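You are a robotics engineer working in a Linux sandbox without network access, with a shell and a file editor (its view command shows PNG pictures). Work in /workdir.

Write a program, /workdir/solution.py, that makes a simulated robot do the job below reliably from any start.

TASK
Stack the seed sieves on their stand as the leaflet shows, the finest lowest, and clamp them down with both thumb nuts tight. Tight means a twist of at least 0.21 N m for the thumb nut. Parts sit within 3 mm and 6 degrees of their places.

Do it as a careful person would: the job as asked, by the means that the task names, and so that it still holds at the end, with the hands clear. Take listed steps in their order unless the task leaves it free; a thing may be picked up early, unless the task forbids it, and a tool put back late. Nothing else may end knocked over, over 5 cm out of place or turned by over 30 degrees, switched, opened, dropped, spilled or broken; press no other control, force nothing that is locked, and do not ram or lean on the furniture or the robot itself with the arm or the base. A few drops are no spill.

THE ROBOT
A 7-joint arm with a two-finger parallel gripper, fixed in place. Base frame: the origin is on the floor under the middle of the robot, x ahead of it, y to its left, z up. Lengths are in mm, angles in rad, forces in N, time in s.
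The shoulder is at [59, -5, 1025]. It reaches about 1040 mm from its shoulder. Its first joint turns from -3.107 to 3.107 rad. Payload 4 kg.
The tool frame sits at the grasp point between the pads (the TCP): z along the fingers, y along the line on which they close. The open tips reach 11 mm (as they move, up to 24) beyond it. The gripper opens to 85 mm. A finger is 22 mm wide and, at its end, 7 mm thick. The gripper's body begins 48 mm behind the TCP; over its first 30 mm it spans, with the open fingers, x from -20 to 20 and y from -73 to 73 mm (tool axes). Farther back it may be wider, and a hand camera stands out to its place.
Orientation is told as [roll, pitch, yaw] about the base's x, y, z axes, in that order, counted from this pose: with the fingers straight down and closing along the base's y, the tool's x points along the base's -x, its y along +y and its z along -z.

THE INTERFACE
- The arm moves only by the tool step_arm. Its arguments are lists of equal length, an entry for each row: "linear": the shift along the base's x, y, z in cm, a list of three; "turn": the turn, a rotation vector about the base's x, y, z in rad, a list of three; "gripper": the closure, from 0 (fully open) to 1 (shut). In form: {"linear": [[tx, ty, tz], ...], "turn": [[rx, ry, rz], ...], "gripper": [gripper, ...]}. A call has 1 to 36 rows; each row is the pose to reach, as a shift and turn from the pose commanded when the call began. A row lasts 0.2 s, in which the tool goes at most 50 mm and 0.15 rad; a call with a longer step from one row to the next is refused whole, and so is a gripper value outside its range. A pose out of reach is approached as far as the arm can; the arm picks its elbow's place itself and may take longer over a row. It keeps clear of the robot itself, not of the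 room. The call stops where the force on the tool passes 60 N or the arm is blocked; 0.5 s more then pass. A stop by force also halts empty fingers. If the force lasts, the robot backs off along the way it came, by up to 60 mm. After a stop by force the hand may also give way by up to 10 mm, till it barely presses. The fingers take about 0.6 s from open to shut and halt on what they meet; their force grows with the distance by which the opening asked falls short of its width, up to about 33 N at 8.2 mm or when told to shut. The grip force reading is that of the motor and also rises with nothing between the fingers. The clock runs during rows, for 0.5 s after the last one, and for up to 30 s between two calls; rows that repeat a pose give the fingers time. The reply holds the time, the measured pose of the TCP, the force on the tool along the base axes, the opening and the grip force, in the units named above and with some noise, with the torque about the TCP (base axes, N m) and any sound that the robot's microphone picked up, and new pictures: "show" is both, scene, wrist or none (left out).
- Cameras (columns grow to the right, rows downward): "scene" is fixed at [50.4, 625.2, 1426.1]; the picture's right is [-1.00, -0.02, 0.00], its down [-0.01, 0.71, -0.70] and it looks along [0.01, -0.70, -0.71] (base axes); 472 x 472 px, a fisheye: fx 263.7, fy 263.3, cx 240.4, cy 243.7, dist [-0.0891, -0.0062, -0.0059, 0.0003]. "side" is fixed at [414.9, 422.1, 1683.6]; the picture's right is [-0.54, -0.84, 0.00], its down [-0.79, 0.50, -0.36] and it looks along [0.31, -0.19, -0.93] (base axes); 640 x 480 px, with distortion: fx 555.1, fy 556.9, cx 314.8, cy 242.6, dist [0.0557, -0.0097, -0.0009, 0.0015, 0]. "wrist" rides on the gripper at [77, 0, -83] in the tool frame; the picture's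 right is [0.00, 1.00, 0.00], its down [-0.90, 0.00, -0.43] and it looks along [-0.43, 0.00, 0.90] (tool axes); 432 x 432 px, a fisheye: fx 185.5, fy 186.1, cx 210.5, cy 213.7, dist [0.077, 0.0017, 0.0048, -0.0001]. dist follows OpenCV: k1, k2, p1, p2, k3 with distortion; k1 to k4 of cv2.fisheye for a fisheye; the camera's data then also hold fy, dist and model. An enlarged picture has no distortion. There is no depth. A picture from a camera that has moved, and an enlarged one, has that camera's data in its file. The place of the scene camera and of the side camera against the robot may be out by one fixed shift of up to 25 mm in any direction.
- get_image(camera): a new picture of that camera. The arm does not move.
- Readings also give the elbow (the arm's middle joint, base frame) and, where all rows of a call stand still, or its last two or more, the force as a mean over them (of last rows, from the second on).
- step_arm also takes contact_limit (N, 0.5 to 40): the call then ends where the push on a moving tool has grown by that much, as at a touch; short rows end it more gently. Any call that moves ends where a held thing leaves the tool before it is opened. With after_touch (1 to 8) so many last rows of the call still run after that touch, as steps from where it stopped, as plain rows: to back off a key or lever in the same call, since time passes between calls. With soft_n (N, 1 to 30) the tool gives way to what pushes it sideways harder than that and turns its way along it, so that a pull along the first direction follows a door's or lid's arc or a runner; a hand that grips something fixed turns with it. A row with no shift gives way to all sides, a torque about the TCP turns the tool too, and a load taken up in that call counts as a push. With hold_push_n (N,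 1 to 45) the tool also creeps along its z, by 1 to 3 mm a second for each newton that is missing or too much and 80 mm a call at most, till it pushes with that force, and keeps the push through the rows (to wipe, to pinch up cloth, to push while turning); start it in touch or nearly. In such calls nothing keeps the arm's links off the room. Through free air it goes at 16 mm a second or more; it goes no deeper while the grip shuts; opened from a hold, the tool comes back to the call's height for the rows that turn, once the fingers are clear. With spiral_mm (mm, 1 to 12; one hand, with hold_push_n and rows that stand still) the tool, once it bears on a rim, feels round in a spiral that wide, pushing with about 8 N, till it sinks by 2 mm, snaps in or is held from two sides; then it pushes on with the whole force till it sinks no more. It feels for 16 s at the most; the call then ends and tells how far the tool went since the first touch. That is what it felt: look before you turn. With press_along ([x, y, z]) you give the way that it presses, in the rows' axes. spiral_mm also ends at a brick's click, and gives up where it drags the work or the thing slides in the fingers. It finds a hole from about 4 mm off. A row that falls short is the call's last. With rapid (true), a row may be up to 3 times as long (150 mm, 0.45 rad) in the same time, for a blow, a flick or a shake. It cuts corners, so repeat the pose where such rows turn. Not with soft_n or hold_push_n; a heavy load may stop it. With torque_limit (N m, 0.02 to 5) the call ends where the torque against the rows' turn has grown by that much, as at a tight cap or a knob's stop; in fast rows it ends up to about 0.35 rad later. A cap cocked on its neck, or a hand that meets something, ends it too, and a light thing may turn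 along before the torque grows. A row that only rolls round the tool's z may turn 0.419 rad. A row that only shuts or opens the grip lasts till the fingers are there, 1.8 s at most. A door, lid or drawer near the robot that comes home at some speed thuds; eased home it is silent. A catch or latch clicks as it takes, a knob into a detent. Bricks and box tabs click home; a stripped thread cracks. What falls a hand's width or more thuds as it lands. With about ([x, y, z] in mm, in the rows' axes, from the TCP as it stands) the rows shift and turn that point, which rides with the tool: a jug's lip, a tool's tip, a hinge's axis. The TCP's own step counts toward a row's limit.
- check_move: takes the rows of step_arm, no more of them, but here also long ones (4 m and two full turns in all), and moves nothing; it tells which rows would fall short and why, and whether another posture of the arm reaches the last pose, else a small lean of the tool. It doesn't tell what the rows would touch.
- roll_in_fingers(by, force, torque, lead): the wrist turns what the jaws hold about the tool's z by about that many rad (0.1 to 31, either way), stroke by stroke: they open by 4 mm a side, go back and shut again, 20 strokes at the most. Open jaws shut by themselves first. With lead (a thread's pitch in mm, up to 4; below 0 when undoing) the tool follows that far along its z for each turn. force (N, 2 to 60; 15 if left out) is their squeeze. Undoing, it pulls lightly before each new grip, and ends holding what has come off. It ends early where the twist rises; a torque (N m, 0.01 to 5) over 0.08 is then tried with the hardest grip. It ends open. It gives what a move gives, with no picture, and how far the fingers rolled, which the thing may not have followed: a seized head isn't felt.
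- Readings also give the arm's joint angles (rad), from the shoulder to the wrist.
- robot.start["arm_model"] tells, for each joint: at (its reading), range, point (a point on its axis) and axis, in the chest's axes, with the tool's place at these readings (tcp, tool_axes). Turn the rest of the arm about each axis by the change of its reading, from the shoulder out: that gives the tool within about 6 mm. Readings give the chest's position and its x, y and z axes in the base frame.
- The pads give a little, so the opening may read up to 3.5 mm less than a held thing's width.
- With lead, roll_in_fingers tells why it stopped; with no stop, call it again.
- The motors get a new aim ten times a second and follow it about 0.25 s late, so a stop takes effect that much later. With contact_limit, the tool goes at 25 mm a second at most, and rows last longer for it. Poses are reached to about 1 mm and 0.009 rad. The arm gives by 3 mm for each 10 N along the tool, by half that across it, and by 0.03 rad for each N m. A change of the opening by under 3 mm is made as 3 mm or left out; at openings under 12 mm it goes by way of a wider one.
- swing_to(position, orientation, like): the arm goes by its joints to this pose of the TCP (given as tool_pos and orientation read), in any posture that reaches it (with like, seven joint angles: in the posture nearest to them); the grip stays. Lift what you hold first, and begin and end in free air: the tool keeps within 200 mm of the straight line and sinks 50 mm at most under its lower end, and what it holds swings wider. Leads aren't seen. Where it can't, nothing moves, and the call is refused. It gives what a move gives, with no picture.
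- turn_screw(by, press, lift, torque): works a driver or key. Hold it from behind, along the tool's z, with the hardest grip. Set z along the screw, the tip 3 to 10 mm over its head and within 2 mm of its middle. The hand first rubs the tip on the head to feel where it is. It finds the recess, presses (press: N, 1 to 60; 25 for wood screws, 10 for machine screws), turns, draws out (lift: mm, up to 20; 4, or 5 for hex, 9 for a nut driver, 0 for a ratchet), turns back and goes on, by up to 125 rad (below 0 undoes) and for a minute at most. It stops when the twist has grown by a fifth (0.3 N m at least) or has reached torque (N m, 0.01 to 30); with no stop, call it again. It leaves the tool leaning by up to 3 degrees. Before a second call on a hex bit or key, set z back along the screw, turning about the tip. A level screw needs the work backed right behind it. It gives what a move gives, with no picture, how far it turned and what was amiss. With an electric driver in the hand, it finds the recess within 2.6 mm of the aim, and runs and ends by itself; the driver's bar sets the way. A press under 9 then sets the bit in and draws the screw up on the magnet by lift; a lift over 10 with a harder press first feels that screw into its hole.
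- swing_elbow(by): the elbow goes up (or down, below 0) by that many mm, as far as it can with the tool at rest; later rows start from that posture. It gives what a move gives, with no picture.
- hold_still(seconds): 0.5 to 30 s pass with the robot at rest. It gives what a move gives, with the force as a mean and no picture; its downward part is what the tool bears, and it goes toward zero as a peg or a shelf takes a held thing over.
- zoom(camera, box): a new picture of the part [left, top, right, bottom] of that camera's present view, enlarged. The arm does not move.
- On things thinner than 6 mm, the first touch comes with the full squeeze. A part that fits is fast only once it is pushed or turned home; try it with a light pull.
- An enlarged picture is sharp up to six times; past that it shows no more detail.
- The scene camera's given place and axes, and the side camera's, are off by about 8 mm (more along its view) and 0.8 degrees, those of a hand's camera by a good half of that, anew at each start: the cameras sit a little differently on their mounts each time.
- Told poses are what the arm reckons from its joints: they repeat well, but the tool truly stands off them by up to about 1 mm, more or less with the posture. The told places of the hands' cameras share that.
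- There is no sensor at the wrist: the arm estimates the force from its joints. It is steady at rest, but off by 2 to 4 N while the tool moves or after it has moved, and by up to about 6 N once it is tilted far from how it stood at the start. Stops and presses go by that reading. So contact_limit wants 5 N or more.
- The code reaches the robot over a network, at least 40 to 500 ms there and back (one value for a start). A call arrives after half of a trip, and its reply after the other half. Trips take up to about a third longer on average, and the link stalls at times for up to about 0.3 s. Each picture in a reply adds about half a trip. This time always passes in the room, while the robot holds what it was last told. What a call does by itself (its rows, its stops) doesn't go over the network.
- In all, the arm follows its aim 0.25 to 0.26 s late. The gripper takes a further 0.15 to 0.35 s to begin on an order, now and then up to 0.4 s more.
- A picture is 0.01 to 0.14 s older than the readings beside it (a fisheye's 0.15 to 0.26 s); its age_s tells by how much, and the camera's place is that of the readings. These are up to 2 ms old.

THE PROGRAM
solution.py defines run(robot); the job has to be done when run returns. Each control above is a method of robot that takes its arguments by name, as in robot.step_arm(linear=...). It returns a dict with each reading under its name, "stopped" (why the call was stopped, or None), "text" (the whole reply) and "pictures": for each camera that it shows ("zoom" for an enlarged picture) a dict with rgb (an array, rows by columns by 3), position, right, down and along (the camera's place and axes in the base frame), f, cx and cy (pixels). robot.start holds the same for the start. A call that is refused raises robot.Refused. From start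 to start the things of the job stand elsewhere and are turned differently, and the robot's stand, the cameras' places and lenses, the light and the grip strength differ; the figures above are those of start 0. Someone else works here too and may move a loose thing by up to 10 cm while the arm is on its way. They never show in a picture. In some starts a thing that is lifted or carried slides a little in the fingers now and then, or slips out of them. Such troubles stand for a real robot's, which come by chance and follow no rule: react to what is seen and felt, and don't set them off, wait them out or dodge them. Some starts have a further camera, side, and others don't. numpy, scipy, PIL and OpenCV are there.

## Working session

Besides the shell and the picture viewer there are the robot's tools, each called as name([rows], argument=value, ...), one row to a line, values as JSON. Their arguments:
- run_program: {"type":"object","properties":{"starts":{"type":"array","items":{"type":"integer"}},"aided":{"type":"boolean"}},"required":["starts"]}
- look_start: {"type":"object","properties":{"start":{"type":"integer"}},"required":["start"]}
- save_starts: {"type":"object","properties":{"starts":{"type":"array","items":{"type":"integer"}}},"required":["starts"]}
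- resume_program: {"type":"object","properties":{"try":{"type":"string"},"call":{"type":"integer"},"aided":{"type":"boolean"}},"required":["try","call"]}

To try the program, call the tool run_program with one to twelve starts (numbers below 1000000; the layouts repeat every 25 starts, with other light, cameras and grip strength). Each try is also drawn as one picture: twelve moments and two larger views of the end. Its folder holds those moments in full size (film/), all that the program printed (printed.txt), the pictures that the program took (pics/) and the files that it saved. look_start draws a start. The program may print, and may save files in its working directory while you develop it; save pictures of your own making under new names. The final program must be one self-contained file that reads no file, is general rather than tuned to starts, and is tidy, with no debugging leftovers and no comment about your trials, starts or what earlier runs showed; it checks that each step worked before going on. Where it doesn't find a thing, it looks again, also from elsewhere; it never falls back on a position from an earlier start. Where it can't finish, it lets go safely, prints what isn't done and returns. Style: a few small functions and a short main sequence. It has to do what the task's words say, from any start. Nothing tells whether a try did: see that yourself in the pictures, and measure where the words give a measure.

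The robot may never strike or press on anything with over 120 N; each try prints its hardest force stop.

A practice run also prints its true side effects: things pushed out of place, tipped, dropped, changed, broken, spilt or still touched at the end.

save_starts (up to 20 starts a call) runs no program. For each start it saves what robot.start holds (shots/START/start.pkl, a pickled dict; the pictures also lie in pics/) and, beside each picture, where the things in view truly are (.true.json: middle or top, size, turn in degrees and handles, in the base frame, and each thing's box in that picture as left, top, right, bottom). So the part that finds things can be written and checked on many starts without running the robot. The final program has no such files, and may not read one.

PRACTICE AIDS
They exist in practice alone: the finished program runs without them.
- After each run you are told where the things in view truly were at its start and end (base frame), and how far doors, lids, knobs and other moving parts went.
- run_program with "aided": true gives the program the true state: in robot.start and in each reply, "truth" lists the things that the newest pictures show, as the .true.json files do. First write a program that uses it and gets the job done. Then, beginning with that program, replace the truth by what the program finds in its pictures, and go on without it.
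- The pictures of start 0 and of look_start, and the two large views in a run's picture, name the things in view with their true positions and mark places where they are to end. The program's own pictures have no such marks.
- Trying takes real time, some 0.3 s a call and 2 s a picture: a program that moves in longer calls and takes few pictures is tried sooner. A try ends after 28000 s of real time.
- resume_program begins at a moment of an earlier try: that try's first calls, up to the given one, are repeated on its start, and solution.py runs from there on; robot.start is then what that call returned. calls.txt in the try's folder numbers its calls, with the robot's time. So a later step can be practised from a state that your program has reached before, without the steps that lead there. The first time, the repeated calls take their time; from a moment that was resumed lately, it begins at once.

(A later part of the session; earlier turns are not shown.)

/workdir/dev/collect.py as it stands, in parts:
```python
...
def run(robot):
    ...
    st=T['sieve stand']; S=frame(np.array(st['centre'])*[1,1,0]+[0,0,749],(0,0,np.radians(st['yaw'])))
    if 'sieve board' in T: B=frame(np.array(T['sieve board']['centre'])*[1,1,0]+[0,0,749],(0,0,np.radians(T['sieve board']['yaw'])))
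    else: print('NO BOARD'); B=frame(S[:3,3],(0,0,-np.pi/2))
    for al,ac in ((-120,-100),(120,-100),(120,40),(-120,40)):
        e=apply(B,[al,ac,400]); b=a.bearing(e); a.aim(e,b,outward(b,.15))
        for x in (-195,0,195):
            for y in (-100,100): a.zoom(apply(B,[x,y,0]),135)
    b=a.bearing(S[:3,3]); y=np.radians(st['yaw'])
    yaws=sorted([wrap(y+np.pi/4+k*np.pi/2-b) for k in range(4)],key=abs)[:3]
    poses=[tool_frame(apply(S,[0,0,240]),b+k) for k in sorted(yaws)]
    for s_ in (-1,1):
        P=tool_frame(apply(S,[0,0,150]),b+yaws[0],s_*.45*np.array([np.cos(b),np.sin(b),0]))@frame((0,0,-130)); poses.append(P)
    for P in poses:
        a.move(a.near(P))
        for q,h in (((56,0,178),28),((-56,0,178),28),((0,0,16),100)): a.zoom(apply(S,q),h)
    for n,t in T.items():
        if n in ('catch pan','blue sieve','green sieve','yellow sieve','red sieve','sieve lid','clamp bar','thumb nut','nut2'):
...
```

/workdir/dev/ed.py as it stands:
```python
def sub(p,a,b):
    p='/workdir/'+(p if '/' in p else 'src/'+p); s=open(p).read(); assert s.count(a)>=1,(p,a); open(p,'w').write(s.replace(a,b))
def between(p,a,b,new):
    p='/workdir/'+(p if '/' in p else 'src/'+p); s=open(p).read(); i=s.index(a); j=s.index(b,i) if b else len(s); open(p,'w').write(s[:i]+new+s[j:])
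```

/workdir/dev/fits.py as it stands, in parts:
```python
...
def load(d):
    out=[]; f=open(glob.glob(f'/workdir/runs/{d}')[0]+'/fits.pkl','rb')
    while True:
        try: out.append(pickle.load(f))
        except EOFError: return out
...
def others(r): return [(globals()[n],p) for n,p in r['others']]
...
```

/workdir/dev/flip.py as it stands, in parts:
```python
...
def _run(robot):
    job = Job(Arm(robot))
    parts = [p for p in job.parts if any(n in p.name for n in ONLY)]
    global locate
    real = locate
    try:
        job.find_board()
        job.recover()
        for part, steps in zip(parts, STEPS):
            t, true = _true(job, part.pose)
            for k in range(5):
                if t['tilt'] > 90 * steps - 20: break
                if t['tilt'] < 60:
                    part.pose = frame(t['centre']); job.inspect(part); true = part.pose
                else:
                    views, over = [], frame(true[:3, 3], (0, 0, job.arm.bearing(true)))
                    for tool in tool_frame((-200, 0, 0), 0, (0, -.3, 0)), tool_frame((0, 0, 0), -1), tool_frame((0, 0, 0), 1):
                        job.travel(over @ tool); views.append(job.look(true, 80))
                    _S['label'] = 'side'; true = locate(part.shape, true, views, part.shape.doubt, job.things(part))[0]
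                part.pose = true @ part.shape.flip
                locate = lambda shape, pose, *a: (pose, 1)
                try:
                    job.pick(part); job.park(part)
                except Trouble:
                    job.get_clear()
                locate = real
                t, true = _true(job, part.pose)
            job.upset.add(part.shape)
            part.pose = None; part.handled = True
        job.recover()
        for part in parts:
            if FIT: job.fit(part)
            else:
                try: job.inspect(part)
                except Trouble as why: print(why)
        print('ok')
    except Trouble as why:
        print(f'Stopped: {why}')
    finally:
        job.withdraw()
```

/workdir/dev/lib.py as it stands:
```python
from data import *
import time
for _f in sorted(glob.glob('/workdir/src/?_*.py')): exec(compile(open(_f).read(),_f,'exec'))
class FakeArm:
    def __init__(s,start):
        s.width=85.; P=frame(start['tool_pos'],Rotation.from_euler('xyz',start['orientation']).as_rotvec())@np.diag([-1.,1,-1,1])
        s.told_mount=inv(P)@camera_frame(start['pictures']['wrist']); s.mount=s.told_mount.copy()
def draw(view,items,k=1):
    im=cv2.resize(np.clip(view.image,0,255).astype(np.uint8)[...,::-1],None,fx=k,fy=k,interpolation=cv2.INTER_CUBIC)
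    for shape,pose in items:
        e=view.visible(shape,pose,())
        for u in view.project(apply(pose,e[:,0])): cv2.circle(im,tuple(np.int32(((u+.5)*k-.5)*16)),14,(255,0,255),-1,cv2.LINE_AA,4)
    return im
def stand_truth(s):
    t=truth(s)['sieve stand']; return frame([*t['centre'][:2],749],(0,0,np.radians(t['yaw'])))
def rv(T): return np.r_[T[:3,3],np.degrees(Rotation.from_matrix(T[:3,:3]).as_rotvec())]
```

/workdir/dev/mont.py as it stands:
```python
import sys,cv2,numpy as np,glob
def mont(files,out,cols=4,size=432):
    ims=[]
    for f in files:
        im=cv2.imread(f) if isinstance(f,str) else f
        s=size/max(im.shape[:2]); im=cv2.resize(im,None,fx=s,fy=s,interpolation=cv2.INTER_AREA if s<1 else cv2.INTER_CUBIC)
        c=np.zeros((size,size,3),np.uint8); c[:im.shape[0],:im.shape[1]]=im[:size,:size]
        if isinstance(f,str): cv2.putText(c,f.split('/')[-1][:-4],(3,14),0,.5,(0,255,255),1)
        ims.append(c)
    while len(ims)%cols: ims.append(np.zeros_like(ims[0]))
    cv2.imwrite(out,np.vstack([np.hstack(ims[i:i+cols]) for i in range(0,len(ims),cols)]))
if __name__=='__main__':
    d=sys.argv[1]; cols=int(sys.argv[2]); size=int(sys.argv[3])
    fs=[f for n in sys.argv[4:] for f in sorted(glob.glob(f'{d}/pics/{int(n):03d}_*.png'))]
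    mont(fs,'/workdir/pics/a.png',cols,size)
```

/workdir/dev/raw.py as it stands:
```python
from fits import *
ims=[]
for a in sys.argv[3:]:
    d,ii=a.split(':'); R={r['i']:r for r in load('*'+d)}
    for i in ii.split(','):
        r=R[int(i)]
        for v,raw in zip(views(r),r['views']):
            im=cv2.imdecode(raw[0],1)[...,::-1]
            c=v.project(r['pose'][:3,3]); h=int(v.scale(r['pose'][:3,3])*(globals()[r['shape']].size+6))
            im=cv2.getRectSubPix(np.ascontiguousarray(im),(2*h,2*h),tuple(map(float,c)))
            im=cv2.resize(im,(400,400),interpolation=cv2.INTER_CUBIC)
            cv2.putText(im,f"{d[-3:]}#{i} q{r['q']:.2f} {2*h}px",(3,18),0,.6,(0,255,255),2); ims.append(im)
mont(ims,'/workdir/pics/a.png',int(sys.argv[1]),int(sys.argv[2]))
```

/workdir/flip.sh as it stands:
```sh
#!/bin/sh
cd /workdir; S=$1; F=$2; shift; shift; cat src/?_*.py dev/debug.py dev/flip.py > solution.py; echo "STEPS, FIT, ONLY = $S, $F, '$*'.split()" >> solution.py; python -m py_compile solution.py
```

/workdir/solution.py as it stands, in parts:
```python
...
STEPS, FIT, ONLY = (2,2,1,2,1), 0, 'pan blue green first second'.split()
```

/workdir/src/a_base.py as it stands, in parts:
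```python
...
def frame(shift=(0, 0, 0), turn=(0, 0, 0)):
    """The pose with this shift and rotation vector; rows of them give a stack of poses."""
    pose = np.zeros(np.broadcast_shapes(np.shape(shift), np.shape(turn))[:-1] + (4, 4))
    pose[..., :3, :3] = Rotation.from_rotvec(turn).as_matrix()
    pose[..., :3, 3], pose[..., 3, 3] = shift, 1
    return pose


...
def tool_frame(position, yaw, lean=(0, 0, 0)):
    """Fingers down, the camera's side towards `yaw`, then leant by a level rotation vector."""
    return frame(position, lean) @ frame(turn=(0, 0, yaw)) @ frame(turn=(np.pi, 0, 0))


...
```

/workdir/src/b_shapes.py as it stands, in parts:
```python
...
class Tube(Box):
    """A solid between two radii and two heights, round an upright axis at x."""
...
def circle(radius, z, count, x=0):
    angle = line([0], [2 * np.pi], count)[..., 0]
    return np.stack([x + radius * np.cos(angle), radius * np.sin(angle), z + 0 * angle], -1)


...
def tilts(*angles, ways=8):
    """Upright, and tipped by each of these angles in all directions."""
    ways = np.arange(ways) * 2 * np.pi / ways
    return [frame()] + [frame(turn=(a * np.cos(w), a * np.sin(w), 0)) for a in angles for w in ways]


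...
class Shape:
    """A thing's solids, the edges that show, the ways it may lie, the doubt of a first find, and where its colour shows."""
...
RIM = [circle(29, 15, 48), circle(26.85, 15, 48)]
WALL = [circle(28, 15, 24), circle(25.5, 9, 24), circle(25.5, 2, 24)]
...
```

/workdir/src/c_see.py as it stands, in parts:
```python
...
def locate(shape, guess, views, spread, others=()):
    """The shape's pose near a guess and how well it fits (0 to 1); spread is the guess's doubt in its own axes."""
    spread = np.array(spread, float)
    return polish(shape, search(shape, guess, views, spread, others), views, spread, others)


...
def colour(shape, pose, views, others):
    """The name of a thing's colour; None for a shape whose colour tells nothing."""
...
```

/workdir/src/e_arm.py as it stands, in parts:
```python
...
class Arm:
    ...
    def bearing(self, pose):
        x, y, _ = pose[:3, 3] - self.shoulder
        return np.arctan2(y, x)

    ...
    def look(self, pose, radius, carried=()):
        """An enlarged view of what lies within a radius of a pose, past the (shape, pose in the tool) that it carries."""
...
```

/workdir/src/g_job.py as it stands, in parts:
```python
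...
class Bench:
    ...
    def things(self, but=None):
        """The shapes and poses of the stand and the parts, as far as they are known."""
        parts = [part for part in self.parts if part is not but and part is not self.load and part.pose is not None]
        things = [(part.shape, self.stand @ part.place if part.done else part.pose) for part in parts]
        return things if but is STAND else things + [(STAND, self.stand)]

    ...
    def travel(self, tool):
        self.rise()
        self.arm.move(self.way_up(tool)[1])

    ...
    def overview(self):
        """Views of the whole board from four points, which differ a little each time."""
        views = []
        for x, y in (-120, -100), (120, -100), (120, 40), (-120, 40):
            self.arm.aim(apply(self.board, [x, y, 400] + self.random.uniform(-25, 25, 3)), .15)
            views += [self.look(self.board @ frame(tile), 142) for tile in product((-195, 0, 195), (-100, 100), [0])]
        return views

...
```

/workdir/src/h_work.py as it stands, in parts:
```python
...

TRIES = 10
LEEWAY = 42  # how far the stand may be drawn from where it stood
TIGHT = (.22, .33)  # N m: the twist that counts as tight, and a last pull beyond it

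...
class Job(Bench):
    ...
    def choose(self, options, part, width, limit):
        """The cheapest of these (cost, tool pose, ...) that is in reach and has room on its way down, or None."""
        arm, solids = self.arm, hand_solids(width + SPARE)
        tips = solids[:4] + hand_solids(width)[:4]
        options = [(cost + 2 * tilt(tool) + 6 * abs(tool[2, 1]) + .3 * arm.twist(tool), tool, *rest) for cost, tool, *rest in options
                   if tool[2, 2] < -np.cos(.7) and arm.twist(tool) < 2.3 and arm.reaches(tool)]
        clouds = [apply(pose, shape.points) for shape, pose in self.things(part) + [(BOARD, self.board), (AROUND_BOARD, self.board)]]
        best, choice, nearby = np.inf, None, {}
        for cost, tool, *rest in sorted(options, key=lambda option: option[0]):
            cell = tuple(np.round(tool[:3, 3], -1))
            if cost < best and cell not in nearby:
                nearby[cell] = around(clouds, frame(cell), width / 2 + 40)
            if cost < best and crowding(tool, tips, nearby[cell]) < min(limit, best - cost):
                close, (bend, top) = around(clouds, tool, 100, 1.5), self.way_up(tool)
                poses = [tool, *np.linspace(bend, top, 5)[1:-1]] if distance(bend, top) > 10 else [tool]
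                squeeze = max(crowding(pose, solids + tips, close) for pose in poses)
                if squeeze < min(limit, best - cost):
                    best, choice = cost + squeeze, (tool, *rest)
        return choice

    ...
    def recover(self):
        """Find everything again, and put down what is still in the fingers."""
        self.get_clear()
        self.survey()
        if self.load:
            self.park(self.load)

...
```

run_program(starts=[0,1,9], aided=true)

```text
start 0: the program ran to its end; ended at 1087 s after 454 calls; force stops 0; side effects: sieve nut0 on the floor; picture: runs/021_start0/film.png
truly, at the start (base frame, mm): sieve stand middle [679.0, 240.0, 842.0], turned -90.0 degrees; catch pan middle [622.0, 385.0, 764.0], turned -63.0 degrees; blue sieve middle [659.0, -15.0, 764.0], turned 154.0 degrees; green sieve middle [797.0, 446.0, 764.0], turned 29.0 degrees; yellow sieve middle [577.0, 231.0, 764.0], turned 178.0 degrees; red sieve middle [772.0, 361.0, 764.0], turned 96.0 degrees; sieve lid middle [709.0, 105.0, 761.0], turned -90.0 degrees; clamp bar middle [781.0, 15.0, 755.0], turned -82.0 degrees; thumb nut middle [519.0, 424.0, 749.0], turned -55.0 degrees; thumb nut middle [576.0, 134.0, 757.0], turned -136.0 degrees; sieve board middle [689.0, 240.0, 750.0], turned -90.0 degrees
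truly, at the end (base frame, mm): sieve stand middle [679.0, 240.0, 842.0], turned -90.0 degrees; catch pan middle [618.0, 347.0, 764.0], turned -1.0 degrees; blue sieve middle [539.0, -5.0, 764.0], turned -151.0 degrees; green sieve middle [609.0, 18.0, 764.0], turned -9.0 degrees; yellow sieve middle [577.0, 231.0, 764.0], turned 178.0 degrees; red sieve middle [772.0, 361.0, 764.0], turned 96.0 degrees; sieve lid middle [709.0, 105.0, 761.0], turned -90.0 degrees; clamp bar middle [781.0, 15.0, 755.0], turned -82.0 degrees; thumb nut middle [-1398.0, 1020.0, 8.0], turned -110.0 degrees; thumb nut middle [576.0, 134.0, 757.0], turned -136.0 degrees
Stopped: it is not where it was

start 1: the program ran to its end; ended at 1201 s after 501 calls; force stops 0; side effects: none; picture: runs/021_start1/film.png
truly, at the start (base frame, mm): sieve stand middle [679.0, 140.0, 842.0], turned -90.0 degrees; catch pan middle [604.0, 275.0, 764.0], turned -90.0 degrees; blue sieve middle [749.0, -50.0, 764.0], turned 170.0 degrees; green sieve middle [600.0, 376.0, 764.0], turned 27.0 degrees; yellow sieve middle [612.0, 13.0, 764.0], turned -179.0 degrees; red sieve middle [751.0, 348.0, 764.0], turned -154.0 degrees; sieve lid middle [638.0, -75.0, 761.0], turned 135.0 degrees; clamp bar middle [789.0, 140.0, 765.0], turned -90.0 degrees; thumb nut middle [570.0, 139.0, 757.0], turned 93.0 degrees; thumb nut middle [772.0, 36.0, 757.0], turned -172.0 degrees; sieve board middle [689.0, 140.0, 750.0], turned -90.0 degrees
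truly, at the end (base frame, mm): sieve stand middle [679.0, 140.0, 842.0], turned -90.0 degrees; catch pan middle [581.0, 273.0, 764.0], turned 22.0 degrees; blue sieve middle [803.0, 32.0, 764.0], turned 169.0 degrees; green sieve middle [577.0, 357.0, 764.0], turned -3.0 degrees; yellow sieve middle [612.0, 13.0, 764.0], turned -179.0 degrees; red sieve middle [751.0, 348.0, 764.0], turned -154.0 degrees; sieve lid middle [638.0, -75.0, 761.0], turned 135.0 degrees; clamp bar middle [789.0, 145.0, 765.0], turned -91.0 degrees; thumb nut middle [749.0, -72.0, 763.0], turned 88.0 degrees; thumb nut middle [771.0, 60.0, 757.0], turned -147.0 degrees
ok

start 9: the program ran to its end; ended at 270 s after 140 calls; force stops 0; side effects: none; picture: runs/021_start9/film.png
truly, at the start (base frame, mm): sieve stand middle [573.0, 109.0, 842.0], turned 165.0 degrees; catch pan middle [499.0, 225.0, 764.0], turned -91.0 degrees; blue sieve middle [547.0, -162.0, 764.0], turned 131.0 degrees; green sieve middle [458.0, 308.0, 764.0], turned -38.0 degrees; yellow sieve middle [504.0, -74.0, 764.0], turned -176.0 degrees; red sieve middle [644.0, 263.0, 764.0], turned -165.0 degrees; sieve lid middle [601.0, -46.0, 761.0], turned -91.0 degrees; clamp bar middle [683.0, 88.0, 765.0], turned -91.0 degrees; thumb nut middle [432.0, 177.0, 757.0], turned -143.0 degrees; thumb nut middle [663.0, -76.0, 757.0], turned 165.0 degrees; sieve board middle [583.0, 89.0, 750.0], turned -91.0 degrees
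truly, at the end (base frame, mm): sieve stand middle [573.0, 109.0, 842.0], turned 165.0 degrees; catch pan middle [531.0, 247.0, 764.0], turned -26.0 degrees; blue sieve middle [573.0, 274.0, 777.0], turned -176.0 degrees; green sieve middle [458.0, 308.0, 764.0], turned -38.0 degrees; yellow sieve middle [504.0, -74.0, 764.0], turned -176.0 degrees; red sieve middle [644.0, 263.0, 764.0], turned -165.0 degrees; sieve lid middle [601.0, -46.0, 761.0], turned -91.0 degrees; clamp bar middle [683.0, 88.0, 765.0], turned -91.0 degrees; thumb nut middle [432.0, 177.0, 757.0], turned -143.0 degrees; thumb nut middle [663.0, -76.0, 757.0], turned 165.0 degrees; sieve board middle [583.0, 89.0, 750.0], turned -91.0 degrees
Stopped: it is not where it was
```

```bash
cd /workdir; for s in 0 1 9; do echo == $s; grep -E "TRUE|TROUBLE|survey|inspect |side |park \[|hold|left the|thud" runs/021_start$s/log.txt | cut -c1-175 | sed 's/step_arm stopped in //; s/moved \[[^]]*\]//' | tail -n 62 | grep -v "hold \[" ; done | cut -c1-200 | head -130
```

```text
== 0
[170   357]   fit#7 inspect SIEVE q 0.76  tilt 0.3 err [0.1 0.5 0.3] true tilt 0 blue sieve
[177   385]   park [582.6  19.1 792.4] tool tilt 39.0 part tilt 78.0
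[187   411] TRUE blue sieve [529.0, -2.0, 764.0] 20
[193   423]   fit#8 inspect SIEVE q 0.77  tilt 23.0 err [0.2 0.1 0.3] true tilt 20 blue sieve
[202   452]   park [580.   18.8 791.6] tool tilt 39.0 part tilt 81.0
[203   456]     row 13: the held thing left the tool; the commanded pose is thud  [580.5, 18.6, 994.9] F [-3.1, 1.2, 0.0] w 35.5
[203   456] !!! TROUBLE in park stopped in row 13: the held thing left the tool; the commanded pose is now the measured one
[207   460] TRUE blue sieve [648.0, 11.0, 764.0] 0
[213   470]   fit#9 inspect SIEVE q 0.87  tilt 0.4 err [ 0.5 -0.   0.3] true tilt 0 blue sieve
[220   493]   park [582.7  18.8 791.6] tool tilt 39.0 part tilt 78.0
[230   520] TRUE blue sieve [543.0, -14.0, 764.0] 0
[236   530]   fit#10 inspect SIEVE q 0.77  tilt 0.6 err [-0.2  0.2  0.5] true tilt 0 blue sieve
[243   556]   park [582.6  19.2 791.9] tool tilt 39.0 part tilt 78.0
[253   582] TRUE blue sieve [544.0, -11.0, 764.0] 0
[259   593]   fit#11 inspect SIEVE q 0.80  tilt 0.3 err [ 0.4 -0.4 -0.5] true tilt 0 blue sieve
[266   616]   park [583.1  18.9 792.4] tool tilt 39.0 part tilt 78.0
[276   643] TRUE blue sieve [539.0, -5.0, 764.0] 0
[278   646] TRUE green sieve [797.0, 446.0, 764.0] 0
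[284   656]   fit#12 inspect SIEVE q 0.89  tilt 0.3 err [-0.3  0.4  6.8] true tilt 0 green sieve
[293   680]   park [603.   18.5 786.8] tool tilt 28.0 part tilt 1.0
[301   703] TRUE green sieve [609.0, 18.0, 764.0] 0
[307   714]   fit#13 inspect SIEVE q 0.68  tilt 0.3 err [0.5 0.9 7.2] true tilt 0 green sieve
[314   742]   park [609.   18.5 788. ] tool tilt 0.0 part tilt 0.0
[322   761] TRUE green sieve [609.0, 18.0, 764.0] 0
[328   772]   fit#14 inspect SIEVE q 0.73  tilt 1.1 err [ 0.3 -0.1  6.5] true tilt 0 green sieve
[335   800]     row 5: the held thing left the tool; the commanded pose is  thud  [609.4, 17.5, 949.1] F [-1.1, 0.5, 0.0] w 4.1
[335   800] !!! TROUBLE in pick stopped in row 5: the held thing left the tool; the commanded pose is now the measured one
[340   805] TRUE green sieve [610.0, 18.0, 764.0] 0
[346   815]   fit#15 inspect SIEVE q 0.88  tilt 0.2 err [0.7 0.5 7.6] true tilt 0 green sieve
[353   837]   park [609.   18.5 788. ] tool tilt 0.0 part tilt 0.0
[361   856] TRUE green sieve [609.0, 18.0, 764.0] 0
[367   866]   fit#16 inspect SIEVE q 0.68  tilt 0.8 err [0.3 0.5 6.9] true tilt 0 green sieve
[374   894]   park [609.   18.5 788. ] tool tilt 0.0 part tilt 0.0
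[382   914] TRUE green sieve [609.0, 18.0, 764.0] 0
[384   918] TRUE thumb nut [519.0, 424.0, 749.0] 0
[390   928]   fit#17 inspect NUT q 0.75  tilt 1.4 err [-0.1 -0.2  0.8] true tilt 0 thumb nut
[397   956]   park [556.9 450.2 782.6] tool tilt 39.0 part tilt 77.0
[406   984] TRUE thumb nut [564.0, 440.0, 763.0] 90
[412   995]   fit#18 side NUT q 0.83  tilt 89.9 err [-0.4 -0.2  1.6] true tilt 90 thumb nut
[421  1020]     row 5: the held thing left the tool; the commanded pose is  thud  [541.4, 413.3, 981.1] F [0.6, -0.2, -0.2] w 0.0
[421  1020] !!! TROUBLE in pick stopped in row 5: the held thing left the tool; the commanded pose is now the measured one
[422  1022]     step_arm  thud, thud, thud  [541.4, 413.3, 981.0] F [0.7, 0.0, -0.9] w 0.0
[425  1027] TRUE catch pan [608.0, 404.0, 779.0] 90
[431  1037]   fit#19 side NUT q 0.17  tilt 82.7 err [-0.4 -2.5  8.1] true tilt 90 catch pan
[438  1057]     row 4: the held thing left the tool; the commanded pose is    [578.0, 382.1, 938.7] F [-1.2, 1.4, 0.8] w 0.0
[438  1057] !!! TROUBLE in pick stopped in row 4: the held thing left the tool; the commanded pose is now the measured one
[444  1063] TRUE catch pan [618.0, 347.0, 764.0] 0
[450  1074]   fit#20 inspect NUT q 0.20  tilt 25.4 err [  5.7  -6.7 -10. ] true tilt 0 catch pan
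[450  1074] !!! TROUBLE in inspect it is not where it was
== 1
[182   412]   park [748.7 -51.  791.3] tool tilt 39.0 part tilt 78.0
[193   443] TRUE blue sieve [762.0, -5.0, 764.0] 0
[199   454]   fit#8 inspect SIEVE q 0.92  tilt 0.3 err [-0.7  1.7  0.6] true tilt 0 blue sieve
[206   476]   park [749.1 -50.  791.1] tool tilt 39.0 part tilt 77.0
[217   507] TRUE blue sieve [758.0, -5.0, 764.0] 0
[219   511] TRUE green sieve [600.0, 376.0, 764.0] 0
[225   523]   fit#9 inspect SIEVE q 0.87  tilt 0.4 err [-1.   1.2  6.1] true tilt 0 green sieve
[232   545]   park [580.8 363.9 787.4] tool tilt 0.0 part tilt 0.0
[240   565] TRUE green sieve [581.0, 363.0, 764.0] 0
[246   575]   fit#10 inspect SIEVE q 0.88  tilt 0.3 err [-1.   1.3  6.4] true tilt 0 green sieve
[253   597]   park [580.8 363.9 787.4] tool tilt 0.0 part tilt 0.0
[261   617] TRUE green sieve [582.0, 363.0, 764.0] 0
[267   628]   fit#11 inspect SIEVE q 0.67  tilt 0.9 err [-0.7  0.8  6.9] true tilt 0 green sieve
[274   650]   park [580.8 363.9 787.4] tool tilt 0.0 part tilt 0.0
[282   671] TRUE green sieve [582.0, 362.0, 764.0] 0
[288   682]   fit#12 inspect SIEVE q 0.90  tilt 0.2 err [-1.2  1.4  6.3] true tilt 0 green sieve
[295   704]   park [580.8 363.9 787.4] tool tilt 0.0 part tilt 0.0
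[303   724] TRUE green sieve [581.0, 363.0, 764.0] 0
[309   734]   fit#13 inspect SIEVE q 0.77  tilt 3.4 err [-1.   0.6  4.7] true tilt 0 green sieve
[316   756]   park [580.8 363.9 787.4] tool tilt 0.0 part tilt 0.0
[324   777] TRUE green sieve [583.0, 364.0, 764.0] 0
[326   780] TRUE thumb nut [772.0, 38.0, 757.0] 0
[332   791]   fit#14 inspect NUT q 0.76  tilt 1.1 err [-0.5  1.5 -0.6] true tilt 0 thumb nut
[337   813] !!! TROUBLE in pick something is in the way
[342   820] TRUE thumb nut [772.0, 40.0, 757.0] 0
[348   831]   fit#15 inspect NUT q 0.76  tilt 1.0 err [-0.4  1.3 -0.4] true tilt 0 thumb nut
[353   852] !!! TROUBLE in pick something is in the way
[358   860] TRUE thumb nut [772.0, 43.0, 757.0] 0
[364   872]   fit#16 inspect NUT q 0.87  tilt 0.7 err [-0.5  1.6  0.8] true tilt 0 thumb nut
[369   890] !!! TROUBLE in pick something is in the way
[374   897] TRUE thumb nut [772.0, 44.0, 757.0] 0
[380   909]   fit#17 inspect NUT q 0.78  tilt 2.6 err [-1.3  2.   0. ] true tilt 0 thumb nut
[387   933] !!! TROUBLE in pick the fingers did not take it
[393   942] TRUE thumb nut [772.0, 58.0, 757.0] 0
[399   953]   fit#18 inspect NUT q 0.91  tilt 1.8 err [-0.4  1.2  0.5] true tilt 0 thumb nut
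[404   970] !!! TROUBLE in pick something is in the way
[409   978] TRUE thumb nut [771.0, 60.0, 757.0] 0
[411   981] TRUE thumb nut [570.0, 139.0, 757.0] 0
[417   992]   fit#19 inspect NUT q 0.68  tilt 2.3 err [-0.2  1.6  0.2] true tilt 0 thumb nut
[426  1022]   park [556.3 341.6 782.5] tool tilt 39.0 part tilt 78.0
[428  1035] !!! TROUBLE in park stopped in row 6: the force on the tool changed by as much as was asked; the commanded pose now lies on the row's line, as far along as the too
[432  1042] TRUE catch pan [581.0, 273.0, 764.0] 180
[461  1059] survey 279s [('catch', [579.0, 274.0, 768.0]), ('blue ', [802.0, 33.0, 770.0]), ('green', [576.0, 357.0, 764.0]), ('yello', [612.0, 15.0, 770.0]), ('red s', [750.0
[461  1059]   park [739.6 -63.7 782.3] tool tilt 39.0 part tilt 78.0
[473  1124]   fit#21 inspect PAN q 0.57  tilt 8.7 err [-5.4  3.1 -4.4] true tilt 180 catch pan
[479  1144]   fit#22 inspect SIEVE q 0.92  tilt 0.1 err [-0.6  1.2  6.4] true tilt 0 blue sieve
[485  1156]   fit#23 inspect SIEVE q 0.88  tilt 0.4 err [-1.   0.5  6.4] true tilt 0 green sieve
[491  1169]   fit#24 inspect NUT q 0.88  tilt 0.6 err [-0.2  1.9  0.6] true tilt 0 thumb nut
[497  1182]   fit#25 inspect NUT q 0.70  tilt 87.8 err [-1.2  1.7 -0.1] true tilt 90 thumb nut
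== 9
[ 56    52] survey 28s [('catch', [498.0, 226.0, 763.0]), ('blue ', [547.0, -162.0, 766.0]), ('green', [457.0, 308.0, 762.0]), ('yello', [504.0, -74.0, 766.0]), ('red s', [643
[ 58    74] TRUE catch pan [499.0, 225.0, 764.0] 0
[ 64    83]   fit#2 inspect PAN q 0.94  tilt 0.1 err [-0.1  0.2  0.4] true tilt 0 catch pan
[ 73   107]   park [529.3 246.7 793.4] tool tilt 39.0 part tilt 78.0
[ 81   128] TRUE catch pan [529.0, 244.0, 779.0] 90
[ 87   138]   fit#3 side PAN q 0.81  tilt 89.9 err [-1.   0.6 -1.8] true tilt 90 catch pan
[ 96   160]   park [528.9 246.4 785.1] tool tilt 39.0 part tilt 18.0
[104   182] TRUE catch pan [531.0, 248.0, 764.0] 180
[106   185] TRUE blue sieve [547.0, -162.0, 764.0] 0
[112   194]   fit#4 inspect SIEVE q 0.87  tilt 0.4 err [-0.6  0.3  0.2] true tilt 0 blue sieve
[119   216]   park [531.8 248.  793. ] tool tilt 39.0 part tilt 77.0
[121   228] !!! TROUBLE in park stopped in row 5: the force on the tool changed by as much as was asked; the commanded pose now lies on the row's line, as far along as the too
[125   234] TRUE yellow sieve [504.0, -74.0, 764.0] 0
[131   244]   fit#5 inspect SIEVE q 0.73  tilt 0.8 err [ 0.  -0.2 -0.4] true tilt 0 yellow sieve
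[131   244] !!! TROUBLE in inspect it is not where it was
[132   249]   park [531.8 248.  793. ] tool tilt 39.0 part tilt 77.0
[134   260] !!! TROUBLE in park stopped in row 5: the force on the tool changed by as much as was asked; the commanded pose now lies on the row's line, as far along as the too
```

```bash
cd /workdir && python - <<'E'
import sys; sys.path.insert(0,'dev')
from ed import *
sub('h_work.py','TRIES = 10\n','TRIES = 10\nSTEEPEST = .7  # how far the hand may lean\n')
sub('h_work.py','-np.cos(.7)','-np.cos(STEEPEST)')
sub('dev/flip.py',"""            job.upset.add(part.shape)
            part.pose = None; part.handled = True
        job.recover()
""","""            part.pose = true
            if t['tilt'] > 60:
                views, over = [], frame(true[:3, 3], (0, 0, job.arm.bearing(true)))
                for tool in tool_frame((-200, 0, 0), 0, (0, -.3, 0)), tool_frame((0, 0, 0), -1), tool_frame((0, 0, 0), 1):
                    job.travel(over @ tool); views.append(job.look(true, 80))
                _S['label'] = 'end'; locate(part.shape, true, views, part.shape.doubt, job.things(part))
        STEEPEST = .7
        if not FIT:
            job.overview(); return
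        for part in parts:
            job.upset.add(part.shape)
            part.pose = None; part.handled = True
        job.recover()
""")
sub('dev/flip.py',"global locate\n","global locate, STEEPEST\n    STEEPEST = .98\n")
sub('dev/flip.py',"for k in range(5)","for k in range(4)")
E
grep -A7 "fit#14" runs/021_start1/log.txt | cut -c1-200; sed -n '335,338p' runs/021_start1/all.txt | cut -c1-200; ./flip.sh "(2,2,2,1)" 0 pan blue yellow red
```

```text
[332   791]   fit#14 inspect NUT q 0.76 moved [-0.5  1.5 -0.6 -0.5  1.   0.6] tilt 1.1 err [-0.5  1.5 -0.6] true tilt 0 thumb nut
[332   791]   off place [ 158.1   92.7 -173.8]
[332   791]   hold [ 13.4   0.  -14.8  -0.  141.4   0. ] flat False 27.5 tool [760.3  32.8 775.5] 37.5 1s
[337   813]     step_arm stopped in row 17: the force on the tool changed by as much as was ask   [760.8, 31.9, 787.1] F [0.0, 0.8, 2.3] w 40.3
[337   813] !!! TROUBLE in pick something is in the way
[342   820] TRUE thumb nut [772.0, 40.0, 757.0] 0
[348   831]   fit#15 inspect NUT q 0.76 moved [-0.4  1.3 -0.4 -0.7  0.8  0.1] tilt 1.0 err [-0.4  1.3 -0.4] true tilt 0 thumb nut
[348   831]   off place [ 156.3   92.9 -173.6]
335 808.4 pick step_arm 5 [  -0.5   -0.2 -158.5] [760.1, 32.2, 815.0] [0.0, 0.649, -2.608] [-0.1, 2.5, 2.1] [-0.04, 0.32, -0.12] 40.0 [0.459, 1.192, 1.168, 1.522, -1.84, 1.215, 1.689] None
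336 808.4 pick zoom 0  None None None None None None None
337 813.0 pick step_arm 21 [  0.2   0.6 -43.5] [760.8, 31.9, 787.1] [0.009, 0.66, -2.604] [0.0, 0.8, 2.3] [0.16, 0.28, -0.12] 40.3 [0.45, 1.229, 1.127, 1.538, -1.899, 1.183, 1.751] stopped in row 17: 
338 814.1 side step_arm 2 [0 0 0] [759.7, 32.5, 787.5] [-0.007, 0.66, -2.614] [0.1, 1.5, 1.4] [0.16, 0.31, -0.26] 40.0 [0.443, 1.227, 1.122, 1.534, -1.894, 1.192, 1.744] None
```

run_program(starts=[9,27,53], aided=true)

```text
start 9: the program ran to its end; ended at 410 s after 191 calls; force stops 0; side effects: none; picture: runs/022_start9/film.png
truly, at the start (base frame, mm): sieve stand middle [573.0, 109.0, 842.0], turned 165.0 degrees; catch pan middle [499.0, 225.0, 764.0], turned -91.0 degrees; blue sieve middle [547.0, -162.0, 764.0], turned 131.0 degrees; green sieve middle [458.0, 308.0, 764.0], turned -38.0 degrees; yellow sieve middle [504.0, -74.0, 764.0], turned -176.0 degrees; red sieve middle [644.0, 263.0, 764.0], turned -165.0 degrees; sieve lid middle [601.0, -46.0, 761.0], turned -91.0 degrees; clamp bar middle [683.0, 88.0, 765.0], turned -91.0 degrees; thumb nut middle [432.0, 177.0, 757.0], turned -143.0 degrees; thumb nut middle [663.0, -76.0, 757.0], turned 165.0 degrees; sieve board middle [583.0, 89.0, 750.0], turned -91.0 degrees
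truly, at the end (base frame, mm): sieve stand middle [573.0, 109.0, 842.0], turned 165.0 degrees; catch pan middle [534.0, 249.0, 764.0], turned -31.0 degrees; blue sieve middle [590.0, -131.0, 779.0], turned -90.0 degrees; green sieve middle [458.0, 308.0, 764.0], turned -38.0 degrees; yellow sieve middle [504.0, -74.0, 764.0], turned -176.0 degrees; red sieve middle [644.0, 263.0, 764.0], turned -165.0 degrees; sieve lid middle [601.0, -46.0, 761.0], turned -91.0 degrees; clamp bar middle [683.0, 88.0, 765.0], turned -91.0 degrees; thumb nut middle [432.0, 177.0, 757.0], turned -143.0 degrees; thumb nut middle [663.0, -76.0, 757.0], turned 165.0 degrees; clear tube middle [676.0, -325.0, 806.0], turned -90.0 degrees; sieve board middle [583.0, 89.0, 750.0], turned -91.0 degrees
Stopped: the arm fell short

start 27: the program ran to its end; ended at 543 s after 226 calls; force stops 0; side effects: none; picture: runs/022_start27/film.png
truly, at the start (base frame, mm): sieve stand middle [629.0, 140.0, 842.0], turned -90.0 degrees; catch pan middle [528.0, 220.0, 764.0], turned -84.0 degrees; blue sieve middle [613.0, -94.0, 764.0], turned 32.0 degrees; green sieve middle [570.0, 370.0, 764.0], turned 140.0 degrees; yellow sieve middle [554.0, 5.0, 764.0], turned -90.0 degrees; red sieve middle [639.0, 265.0, 764.0], turned -159.0 degrees; sieve lid middle [652.0, -5.0, 761.0], turned 87.0 degrees; clamp bar middle [777.0, 319.0, 755.0], turned 112.0 degrees; thumb nut middle [521.0, 158.0, 757.0], turned -9.0 degrees; thumb nut middle [524.0, -90.0, 757.0], turned -87.0 degrees; clear tube middle [726.0, -275.0, 806.0], turned -90.0 degrees
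truly, at the end (base frame, mm): sieve stand middle [629.0, 140.0, 842.0], turned -90.0 degrees; catch pan middle [531.0, 266.0, 764.0], turned -88.0 degrees; blue sieve middle [699.0, -82.0, 764.0], turned -108.0 degrees; green sieve middle [570.0, 370.0, 764.0], turned 140.0 degrees; yellow sieve middle [478.0, 14.0, 763.0], turned -99.0 degrees; red sieve middle [639.0, 265.0, 764.0], turned -159.0 degrees; sieve lid middle [651.0, -4.0, 761.0], turned 87.0 degrees; clamp bar middle [777.0, 319.0, 755.0], turned 112.0 degrees; thumb nut middle [521.0, 158.0, 757.0], turned -9.0 degrees; thumb nut middle [524.0, -90.0, 757.0], turned -87.0 degrees; sieve board middle [639.0, 140.0, 750.0], turned -90.0 degrees
Stopped: it is not where it was

start 53: the program ran to its end; ended at 891 s after 409 calls; force stops 0; side effects: none; picture: runs/022_start53/film.png
truly, at the start (base frame, mm): sieve stand middle [629.0, 140.0, 842.0], turned -90.0 degrees; catch pan middle [554.0, 275.0, 764.0], turned -90.0 degrees; blue sieve middle [638.0, -105.0, 764.0], turned -66.0 degrees; green sieve middle [586.0, 420.0, 762.0], turned 11.0 degrees; yellow sieve middle [532.0, 195.0, 764.0], turned 178.0 degrees; red sieve middle [715.0, 310.0, 764.0], turned -178.0 degrees; sieve lid middle [640.0, -6.0, 761.0], turned 126.0 degrees; clamp bar middle [763.0, 45.0, 760.0], turned -104.0 degrees; thumb nut middle [494.0, 404.0, 757.0], turned -112.0 degrees; thumb nut middle [561.0, -100.0, 757.0], turned 100.0 degrees; sieve board middle [639.0, 140.0, 750.0], turned -90.0 degrees
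truly, at the end (base frame, mm): sieve stand middle [629.0, 140.0, 842.0], turned -90.0 degrees; catch pan middle [587.0, 301.0, 764.0], turned -56.0 degrees; blue sieve middle [528.0, -17.0, 779.0], turned -90.0 degrees; green sieve middle [586.0, 420.0, 762.0], turned 11.0 degrees; yellow sieve middle [703.0, -24.0, 764.0], turned 165.0 degrees; red sieve middle [674.0, 294.0, 779.0], turned 29.0 degrees; sieve lid middle [644.0, -5.0, 761.0], turned 124.0 degrees; clamp bar middle [768.0, 44.0, 755.0], turned -105.0 degrees; thumb nut middle [494.0, 404.0, 757.0], turned -112.0 degrees; thumb nut middle [561.0, -100.0, 757.0], turned 100.0 degrees; sieve board middle [639.0, 140.0, 750.0], turned -90.0 degrees
```

```bash
cd /workdir && for s in 9 27 53; do echo == $s; grep -E "TRUE|TROUBLE|side |end |park \[|SHORT|thud" runs/022_start$s/log.txt | cut -c1-150 | sed 's/step_arm stopped in //; s/moved \[[^]]*\]//; s/^\[[^]]*\]//' | cut -c1-105 ; done | head -100
```

```text
== 9
 TRUE catch pan [499.0, 225.0, 764.0] 0
   park [537.  249.5 791.3] tool tilt 39.0 part tilt 85.0
 TRUE catch pan [531.0, 244.0, 778.0] 90
   fit#3 side PAN q 0.50  tilt 87.8 err [-1.   0.3 -0.6] true tilt 90 catch pan
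   park [538.9 252.7 785.7] tool tilt 33.0 part tilt 1.0
 TRUE catch pan [534.0, 249.0, 764.0] 180
   fit#4 end PAN q 0.45  tilt 0.8 err [-0.1  1.1 -3.4] true tilt 180 catch pan
 TRUE blue sieve [547.0, -162.0, 764.0] 0
   park [ 585.  -132.4  792. ] tool tilt 39.0 part tilt 85.0
 TRUE blue sieve [546.0, -156.0, 764.0] 0
   park [ 582.9 -132.8  790.7] tool tilt 39.0 part tilt 89.0
 TRUE blue sieve [590.0, -131.0, 779.0] 90
   fit#7 side SIEVE q 0.76  tilt 89.8 err [-0.3  0.9 -2.5] true tilt 90 blue sieve
 SHORT [ 593.9 -130.   827.5] [ 583.1 -127.   845.4] 33.0 [-0.368, 1.328, -0.955, 0.555, -2.265, -2.044, 
 !!! TROUBLE in pick the arm fell short
 SHORT [ 583.2 -127.1  872.8] [ 580.9 -126.3  866.7] 32.0 [-0.365, 1.286, -0.908, 0.559, -2.32, -2.056, 3
 SHORT [ 580.8 -126.3  883.7] [ 579.3 -126.   878.8] 32.0 [-0.368, 1.253, -0.876, 0.585, -2.356, -2.046, 
== 27
 TRUE catch pan [528.0, 220.0, 764.0] 0
   park [534.1 269.5 792.6] tool tilt 39.0 part tilt 85.0
 TRUE catch pan [527.0, 266.0, 779.0] 90
   fit#3 side PAN q 0.77  tilt 89.1 err [ 0.1 -1.8 -0.4] true tilt 90 catch pan
   park [538.1 269.4 786.4] tool tilt 33.0 part tilt 1.0
 TRUE catch pan [531.0, 266.0, 764.0] 180
   fit#4 end PAN q 0.57  tilt 1.2 err [-0.1 -0.8 -2.1] true tilt 180 catch pan
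 TRUE blue sieve [613.0, -94.0, 764.0] 0
   park [698.5 -84.5 792.1] tool tilt 39.0 part tilt 85.0
 TRUE blue sieve [716.0, -23.0, 764.0] 0
   park [699.  -84.4 791.7] tool tilt 39.0 part tilt 88.0
 TRUE blue sieve [693.0, -78.0, 779.0] 90
   fit#7 side SIEVE q 0.90  tilt 89.8 err [-0.1 -1.3 -0.4] true tilt 90 blue sieve
   park [702.8 -77.4 786.4] tool tilt 33.0 part tilt 1.0
 TRUE blue sieve [699.0, -82.0, 764.0] 180
   fit#8 end SIEVE q 0.70  tilt 0.3 err [-0.1 -2.  -5.3] true tilt 180 blue sieve
 TRUE yellow sieve [554.0, 5.0, 764.0] 0
 SHORT [541.6   3.6 972.2] [544.5   3.9 826.8] 54.0 [-0.777, 1.672, -1.503, 2.531, -0.518, -1.754, 1.506]
 !!! TROUBLE in pick the arm fell short
 TRUE sieve lid [651.0, -4.0, 761.0] 0
 !!! TROUBLE in inspect it is not where it was
   park [533.9  11.8 793.6] tool tilt 39.0 part tilt 85.0
== 53
 TRUE catch pan [554.0, 275.0, 764.0] 0
   park [587.2 303.2 791.6] tool tilt 39.0 part tilt 85.0
 TRUE catch pan [590.0, 297.0, 779.0] 90
   fit#3 side PAN q 0.70  tilt 89.5 err [ 0.4 -1.1 -2.6] true tilt 90 catch pan
   park [587.  303.3 779.3] tool tilt 39.0 part tilt 7.0
 TRUE catch pan [587.0, 301.0, 764.0] 180
   fit#4 end PAN q 0.42  tilt 1.9 err [-1.7 -0.5 -2.3] true tilt 180 catch pan
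 TRUE blue sieve [638.0, -105.0, 764.0] 0
   park [533.3 -19.4 791.3] tool tilt 39.0 part tilt 85.0
 TRUE blue sieve [477.0, -7.0, 763.0] 18
 !!! TROUBLE in pick something is in the way
 TRUE blue sieve [477.0, -7.0, 763.0] 18
   park [524.4 -19.7 793.6] tool tilt 39.0 part tilt 71.0
 TRUE blue sieve [590.0, -27.0, 764.0] 0
   park [534.1 -19.6 790.3] tool tilt 39.0 part tilt 88.0
 TRUE blue sieve [528.0, -17.0, 779.0] 90
   fit#9 end SIEVE q 0.86  tilt 89.9 err [-0.5  0.  -1.9] true tilt 90 blue sieve
 TRUE yellow sieve [532.0, 195.0, 764.0] 0
   park [699.9 -83.3 791.5] tool tilt 39.0 part tilt 85.0
 TRUE yellow sieve [702.0, -27.0, 764.0] 0
   park [700.4 -83.5 792. ] tool tilt 39.0 part tilt 85.0
 TRUE yellow sieve [699.0, -24.0, 764.0] 0
   park [699.7 -83.9 791.2] tool tilt 39.0 part tilt 85.0
 TRUE yellow sieve [701.0, -36.0, 764.0] 0
   park [699.9 -83.3 791.5] tool tilt 39.0 part tilt 81.0
 TRUE yellow sieve [703.0, -24.0, 764.0] 0
 TRUE red sieve [715.0, 310.0, 764.0] 0
   park [671.  299.5 791.4] tool tilt 39.0 part tilt 85.0
 TRUE red sieve [697.0, 246.0, 764.0] 0
   park [669.6 300.  791.5] tool tilt 39.0 part tilt 85.0
 TRUE red sieve [699.0, 256.0, 764.0] 0
   park [670.6 300.1 790.8] tool tilt 39.0 part tilt 88.0
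 TRUE red sieve [674.0, 294.0, 779.0] 90
   fit#17 end SIEVE q 0.86  tilt 89.9 err [-0.1  0.  -2.6] true tilt 90 red sieve
```

```bash
cd /workdir/dev && python raw.py 6 220 022_start27:4,7,8 022_start53:4,9 022_start9:4
```

```text
(no output)
```

View /workdir/pics/a.png

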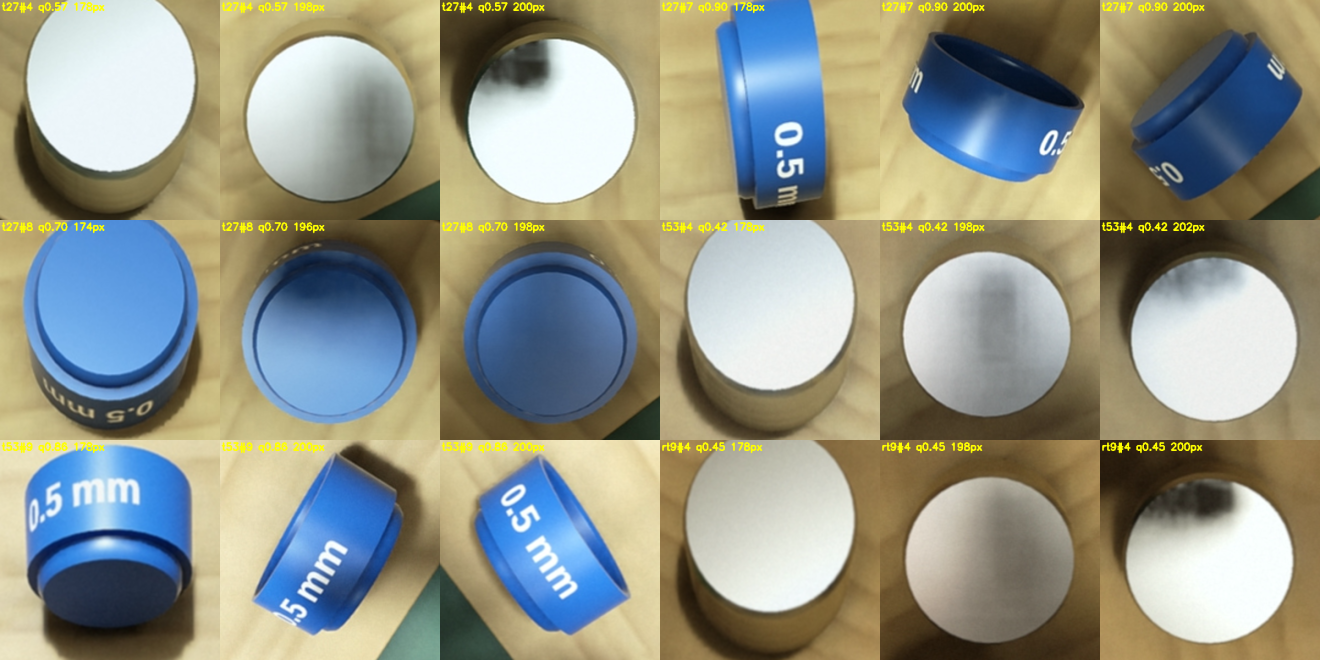

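```bash
cd /workdir/dev && export OMP_NUM_THREADS=1 OPENBLAS_NUM_THREADS=1 && cat > under.py <<'E'
from fits import *
import copy
def get(d,i): return [r for r in load(d) if r['i']==i][0]
for name,recs,radii in (('SIEVE',[get('022_start27',8)],np.arange(22.4,25.6,.4)),('PAN',[get('022_start27',4),get('022_start53',4),get('022_start9',4)],np.arange(26,28.5,.3))):
    for r in recs:
        vs=views(r); t=min([t for t in r['truth'] if 'tilt' in t],key=lambda t:norm(r['pose'][:3,3]-t['centre'])); out=[]
        for rad in radii:
            sh=copy.copy(globals()[name]); sh.edges=np.concatenate([sh.edges,circle(rad,-15,48)])
            pose,q=locate(sh,frame(t['centre'],(np.pi,0,0)),vs,sh.doubt,others(r)); out.append(f"{rad:.1f}:{q:.2f}/{pose[2,3]-t['centre'][2]:+.1f}")
        print(name,*out)
E
python under.py
```

```text
SIEVE 22.4:0.46/+0.9 22.8:0.50/+1.9 23.2:0.65/+1.1 23.6:0.91/+0.7 24.0:0.88/+0.5 24.4:0.75/+0.8 24.8:0.75/+0.6 25.2:0.74/+0.5 25.6:0.67/+0.1
PAN 26.0:0.39/-3.6 26.3:0.41/-3.6 26.6:0.57/+4.0 26.9:0.63/+2.3 27.2:0.79/+1.1 27.5:0.90/+0.7 27.8:0.83/+0.3 28.1:0.70/-0.3 28.4:0.60/-0.8
PAN 26.0:0.37/-5.1 26.3:0.40/-4.9 26.6:0.51/+0.4 26.9:0.58/-0.3 27.2:0.64/-1.0 27.5:0.80/-1.3 27.8:0.73/-1.7 28.1:0.63/-2.5 28.4:0.60/-3.9
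PAN 26.0:0.36/-3.9 26.3:0.44/+2.4 26.6:0.44/+1.9 26.9:0.55/+1.3 27.2:0.64/+0.4 27.5:0.80/-0.1 27.8:0.75/-0.4 28.1:0.59/-1.1 28.4:0.59/-1.9
```

```bash
cd /workdir && export OMP_NUM_THREADS=1 OPENBLAS_NUM_THREADS=1 && python - <<'E'
import sys; sys.path.insert(0,'dev')
from ed import *
between('b_shapes.py','PAN = Shape','LID = Shape','''PAN = Shape([Tube((25.9, 29), (-14, 15)), Tube((0, 28), (-15, -11))],
            RIM + [circle(25.9, -11, 24), circle(27.5, -15, 48)], tilts(.3), skin=WALL)
SIEVE = Shape([Tube((25.9, 29), (-9, 15)), Tube((0, 25.5), (-15, -7))],
              RIM + [circle(29, -9, 32), circle(23.7, -15, 48)], tilts(.3), skin=WALL + [circle(27.5, -9, 24)])
''')
E
cd dev; cat > disc.py <<'E'
from fits import *
from multiprocessing import Pool
R=[(d,r) for d in ('022_start27','022_start53','022_start9','021_start1','019_start165','019_start156') for r in load(d) if r['label'] in ('inspect','side','end') and r['shape'] in ('PAN','SIEVE') ]
def one(i):
    d,r=R[i]; sh=globals()[r['shape']]
    T=[t for t in r['truth'] if 'tilt' in t and t['name'] not in ('sieve stand','sieve board')]; t=min(T,key=lambda t:norm(r['pose'][:3,3]-t['centre']))
    g=r['pose'].copy()
    if t['tilt']<60 and g[2,2]<0: g=g@sh.flip
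    g[:3,3]=t['centre']
    vs=views(r,2.7); pose,q=locate(sh,g,vs,sh.doubt,others(r)); p2,q2=locate(sh,pose@sh.flip,vs,sh.doubt,others(r))
    return (r['shape'],t['tilt'],round(q,2),round(q2,2),round(q2/q,2),t['name'].split()[0],colour(sh,pose,vs,others(r)))
with Pool(2) as p: out=sorted(p.map(one,range(0,len(R)),1))
for sh in 'PAN','SIEVE':
    for lo,hi in (0,60),(60,120),(120,181):
        print(sh,lo,[(float(o[2]),float(o[4])) for o in out if o[0]==sh and lo<=o[1]<hi])
print([o for o in out if o[5]!=o[6] and (o[5],o[6])!=('catch','grey')])
E
timeout 570 python disc.py
```

```text
PAN 0 [(0.7, 0.88), (0.71, 1.04), (0.78, 0.65), (0.82, 0.79), (0.82, 0.84), (0.9, 0.7), (0.91, 0.67), (0.95, 0.67)]
PAN 60 [(0.41, 1.26), (0.62, 0.86), (0.76, 0.69), (0.83, 0.75)]
PAN 120 [(0.42, 1.89), (0.47, 1.69), (0.57, 1.56), (0.7, 0.47)]
SIEVE 0 [(0.43, 0.66), (0.63, 0.94), (0.66, 0.8), (0.67, 0.82), (0.68, 0.8), (0.69, 0.72), (0.72, 0.84), (0.72, 0.85), (0.72, 0.91), (0.75, 0.78), (0.77, 0.77), (0.78, 0.75), (0.78, 0.81), (0.79, 0.73), (0.79, 0.76), (0.8, 0.78), (0.83, 0.74), (0.83, 0.77), (0.84, 0.78), (0.85, 0.71), (0.85, 0.82), (0.87, 0.83), (0.88, 0.69), (0.88, 0.76), (0.88, 0.76), (0.91, 0.73), (0.91, 0.74), (0.92, 0.67), (0.94, 0.54), (0.94, 0.74), (0.94, 0.77), (0.94, 0.78), (0.95, 0.66), (0.95, 0.73), (0.95, 0.77), (0.95, 0.79), (0.95, 0.79), (0.96, 0.74), (0.96, 0.75), (0.96, 0.76), (0.96, 0.79), (0.97, 0.75), (0.97, 0.79), (0.76, 0.86), (0.79, 0.8)]
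SIEVE 60 [(0.8, 0.49), (0.86, 0.67), (0.88, 0.47), (0.89, 0.69)]
SIEVE 120 [(0.72, 1.31)]
[('PAN', 90, np.float64(0.41), np.float64(0.52), np.float64(1.26), 'catch', 'yellow'), ('SIEVE', 0, np.float64(0.43), np.float64(0.29), np.float64(0.66), 'sieve', 'grey')]
```

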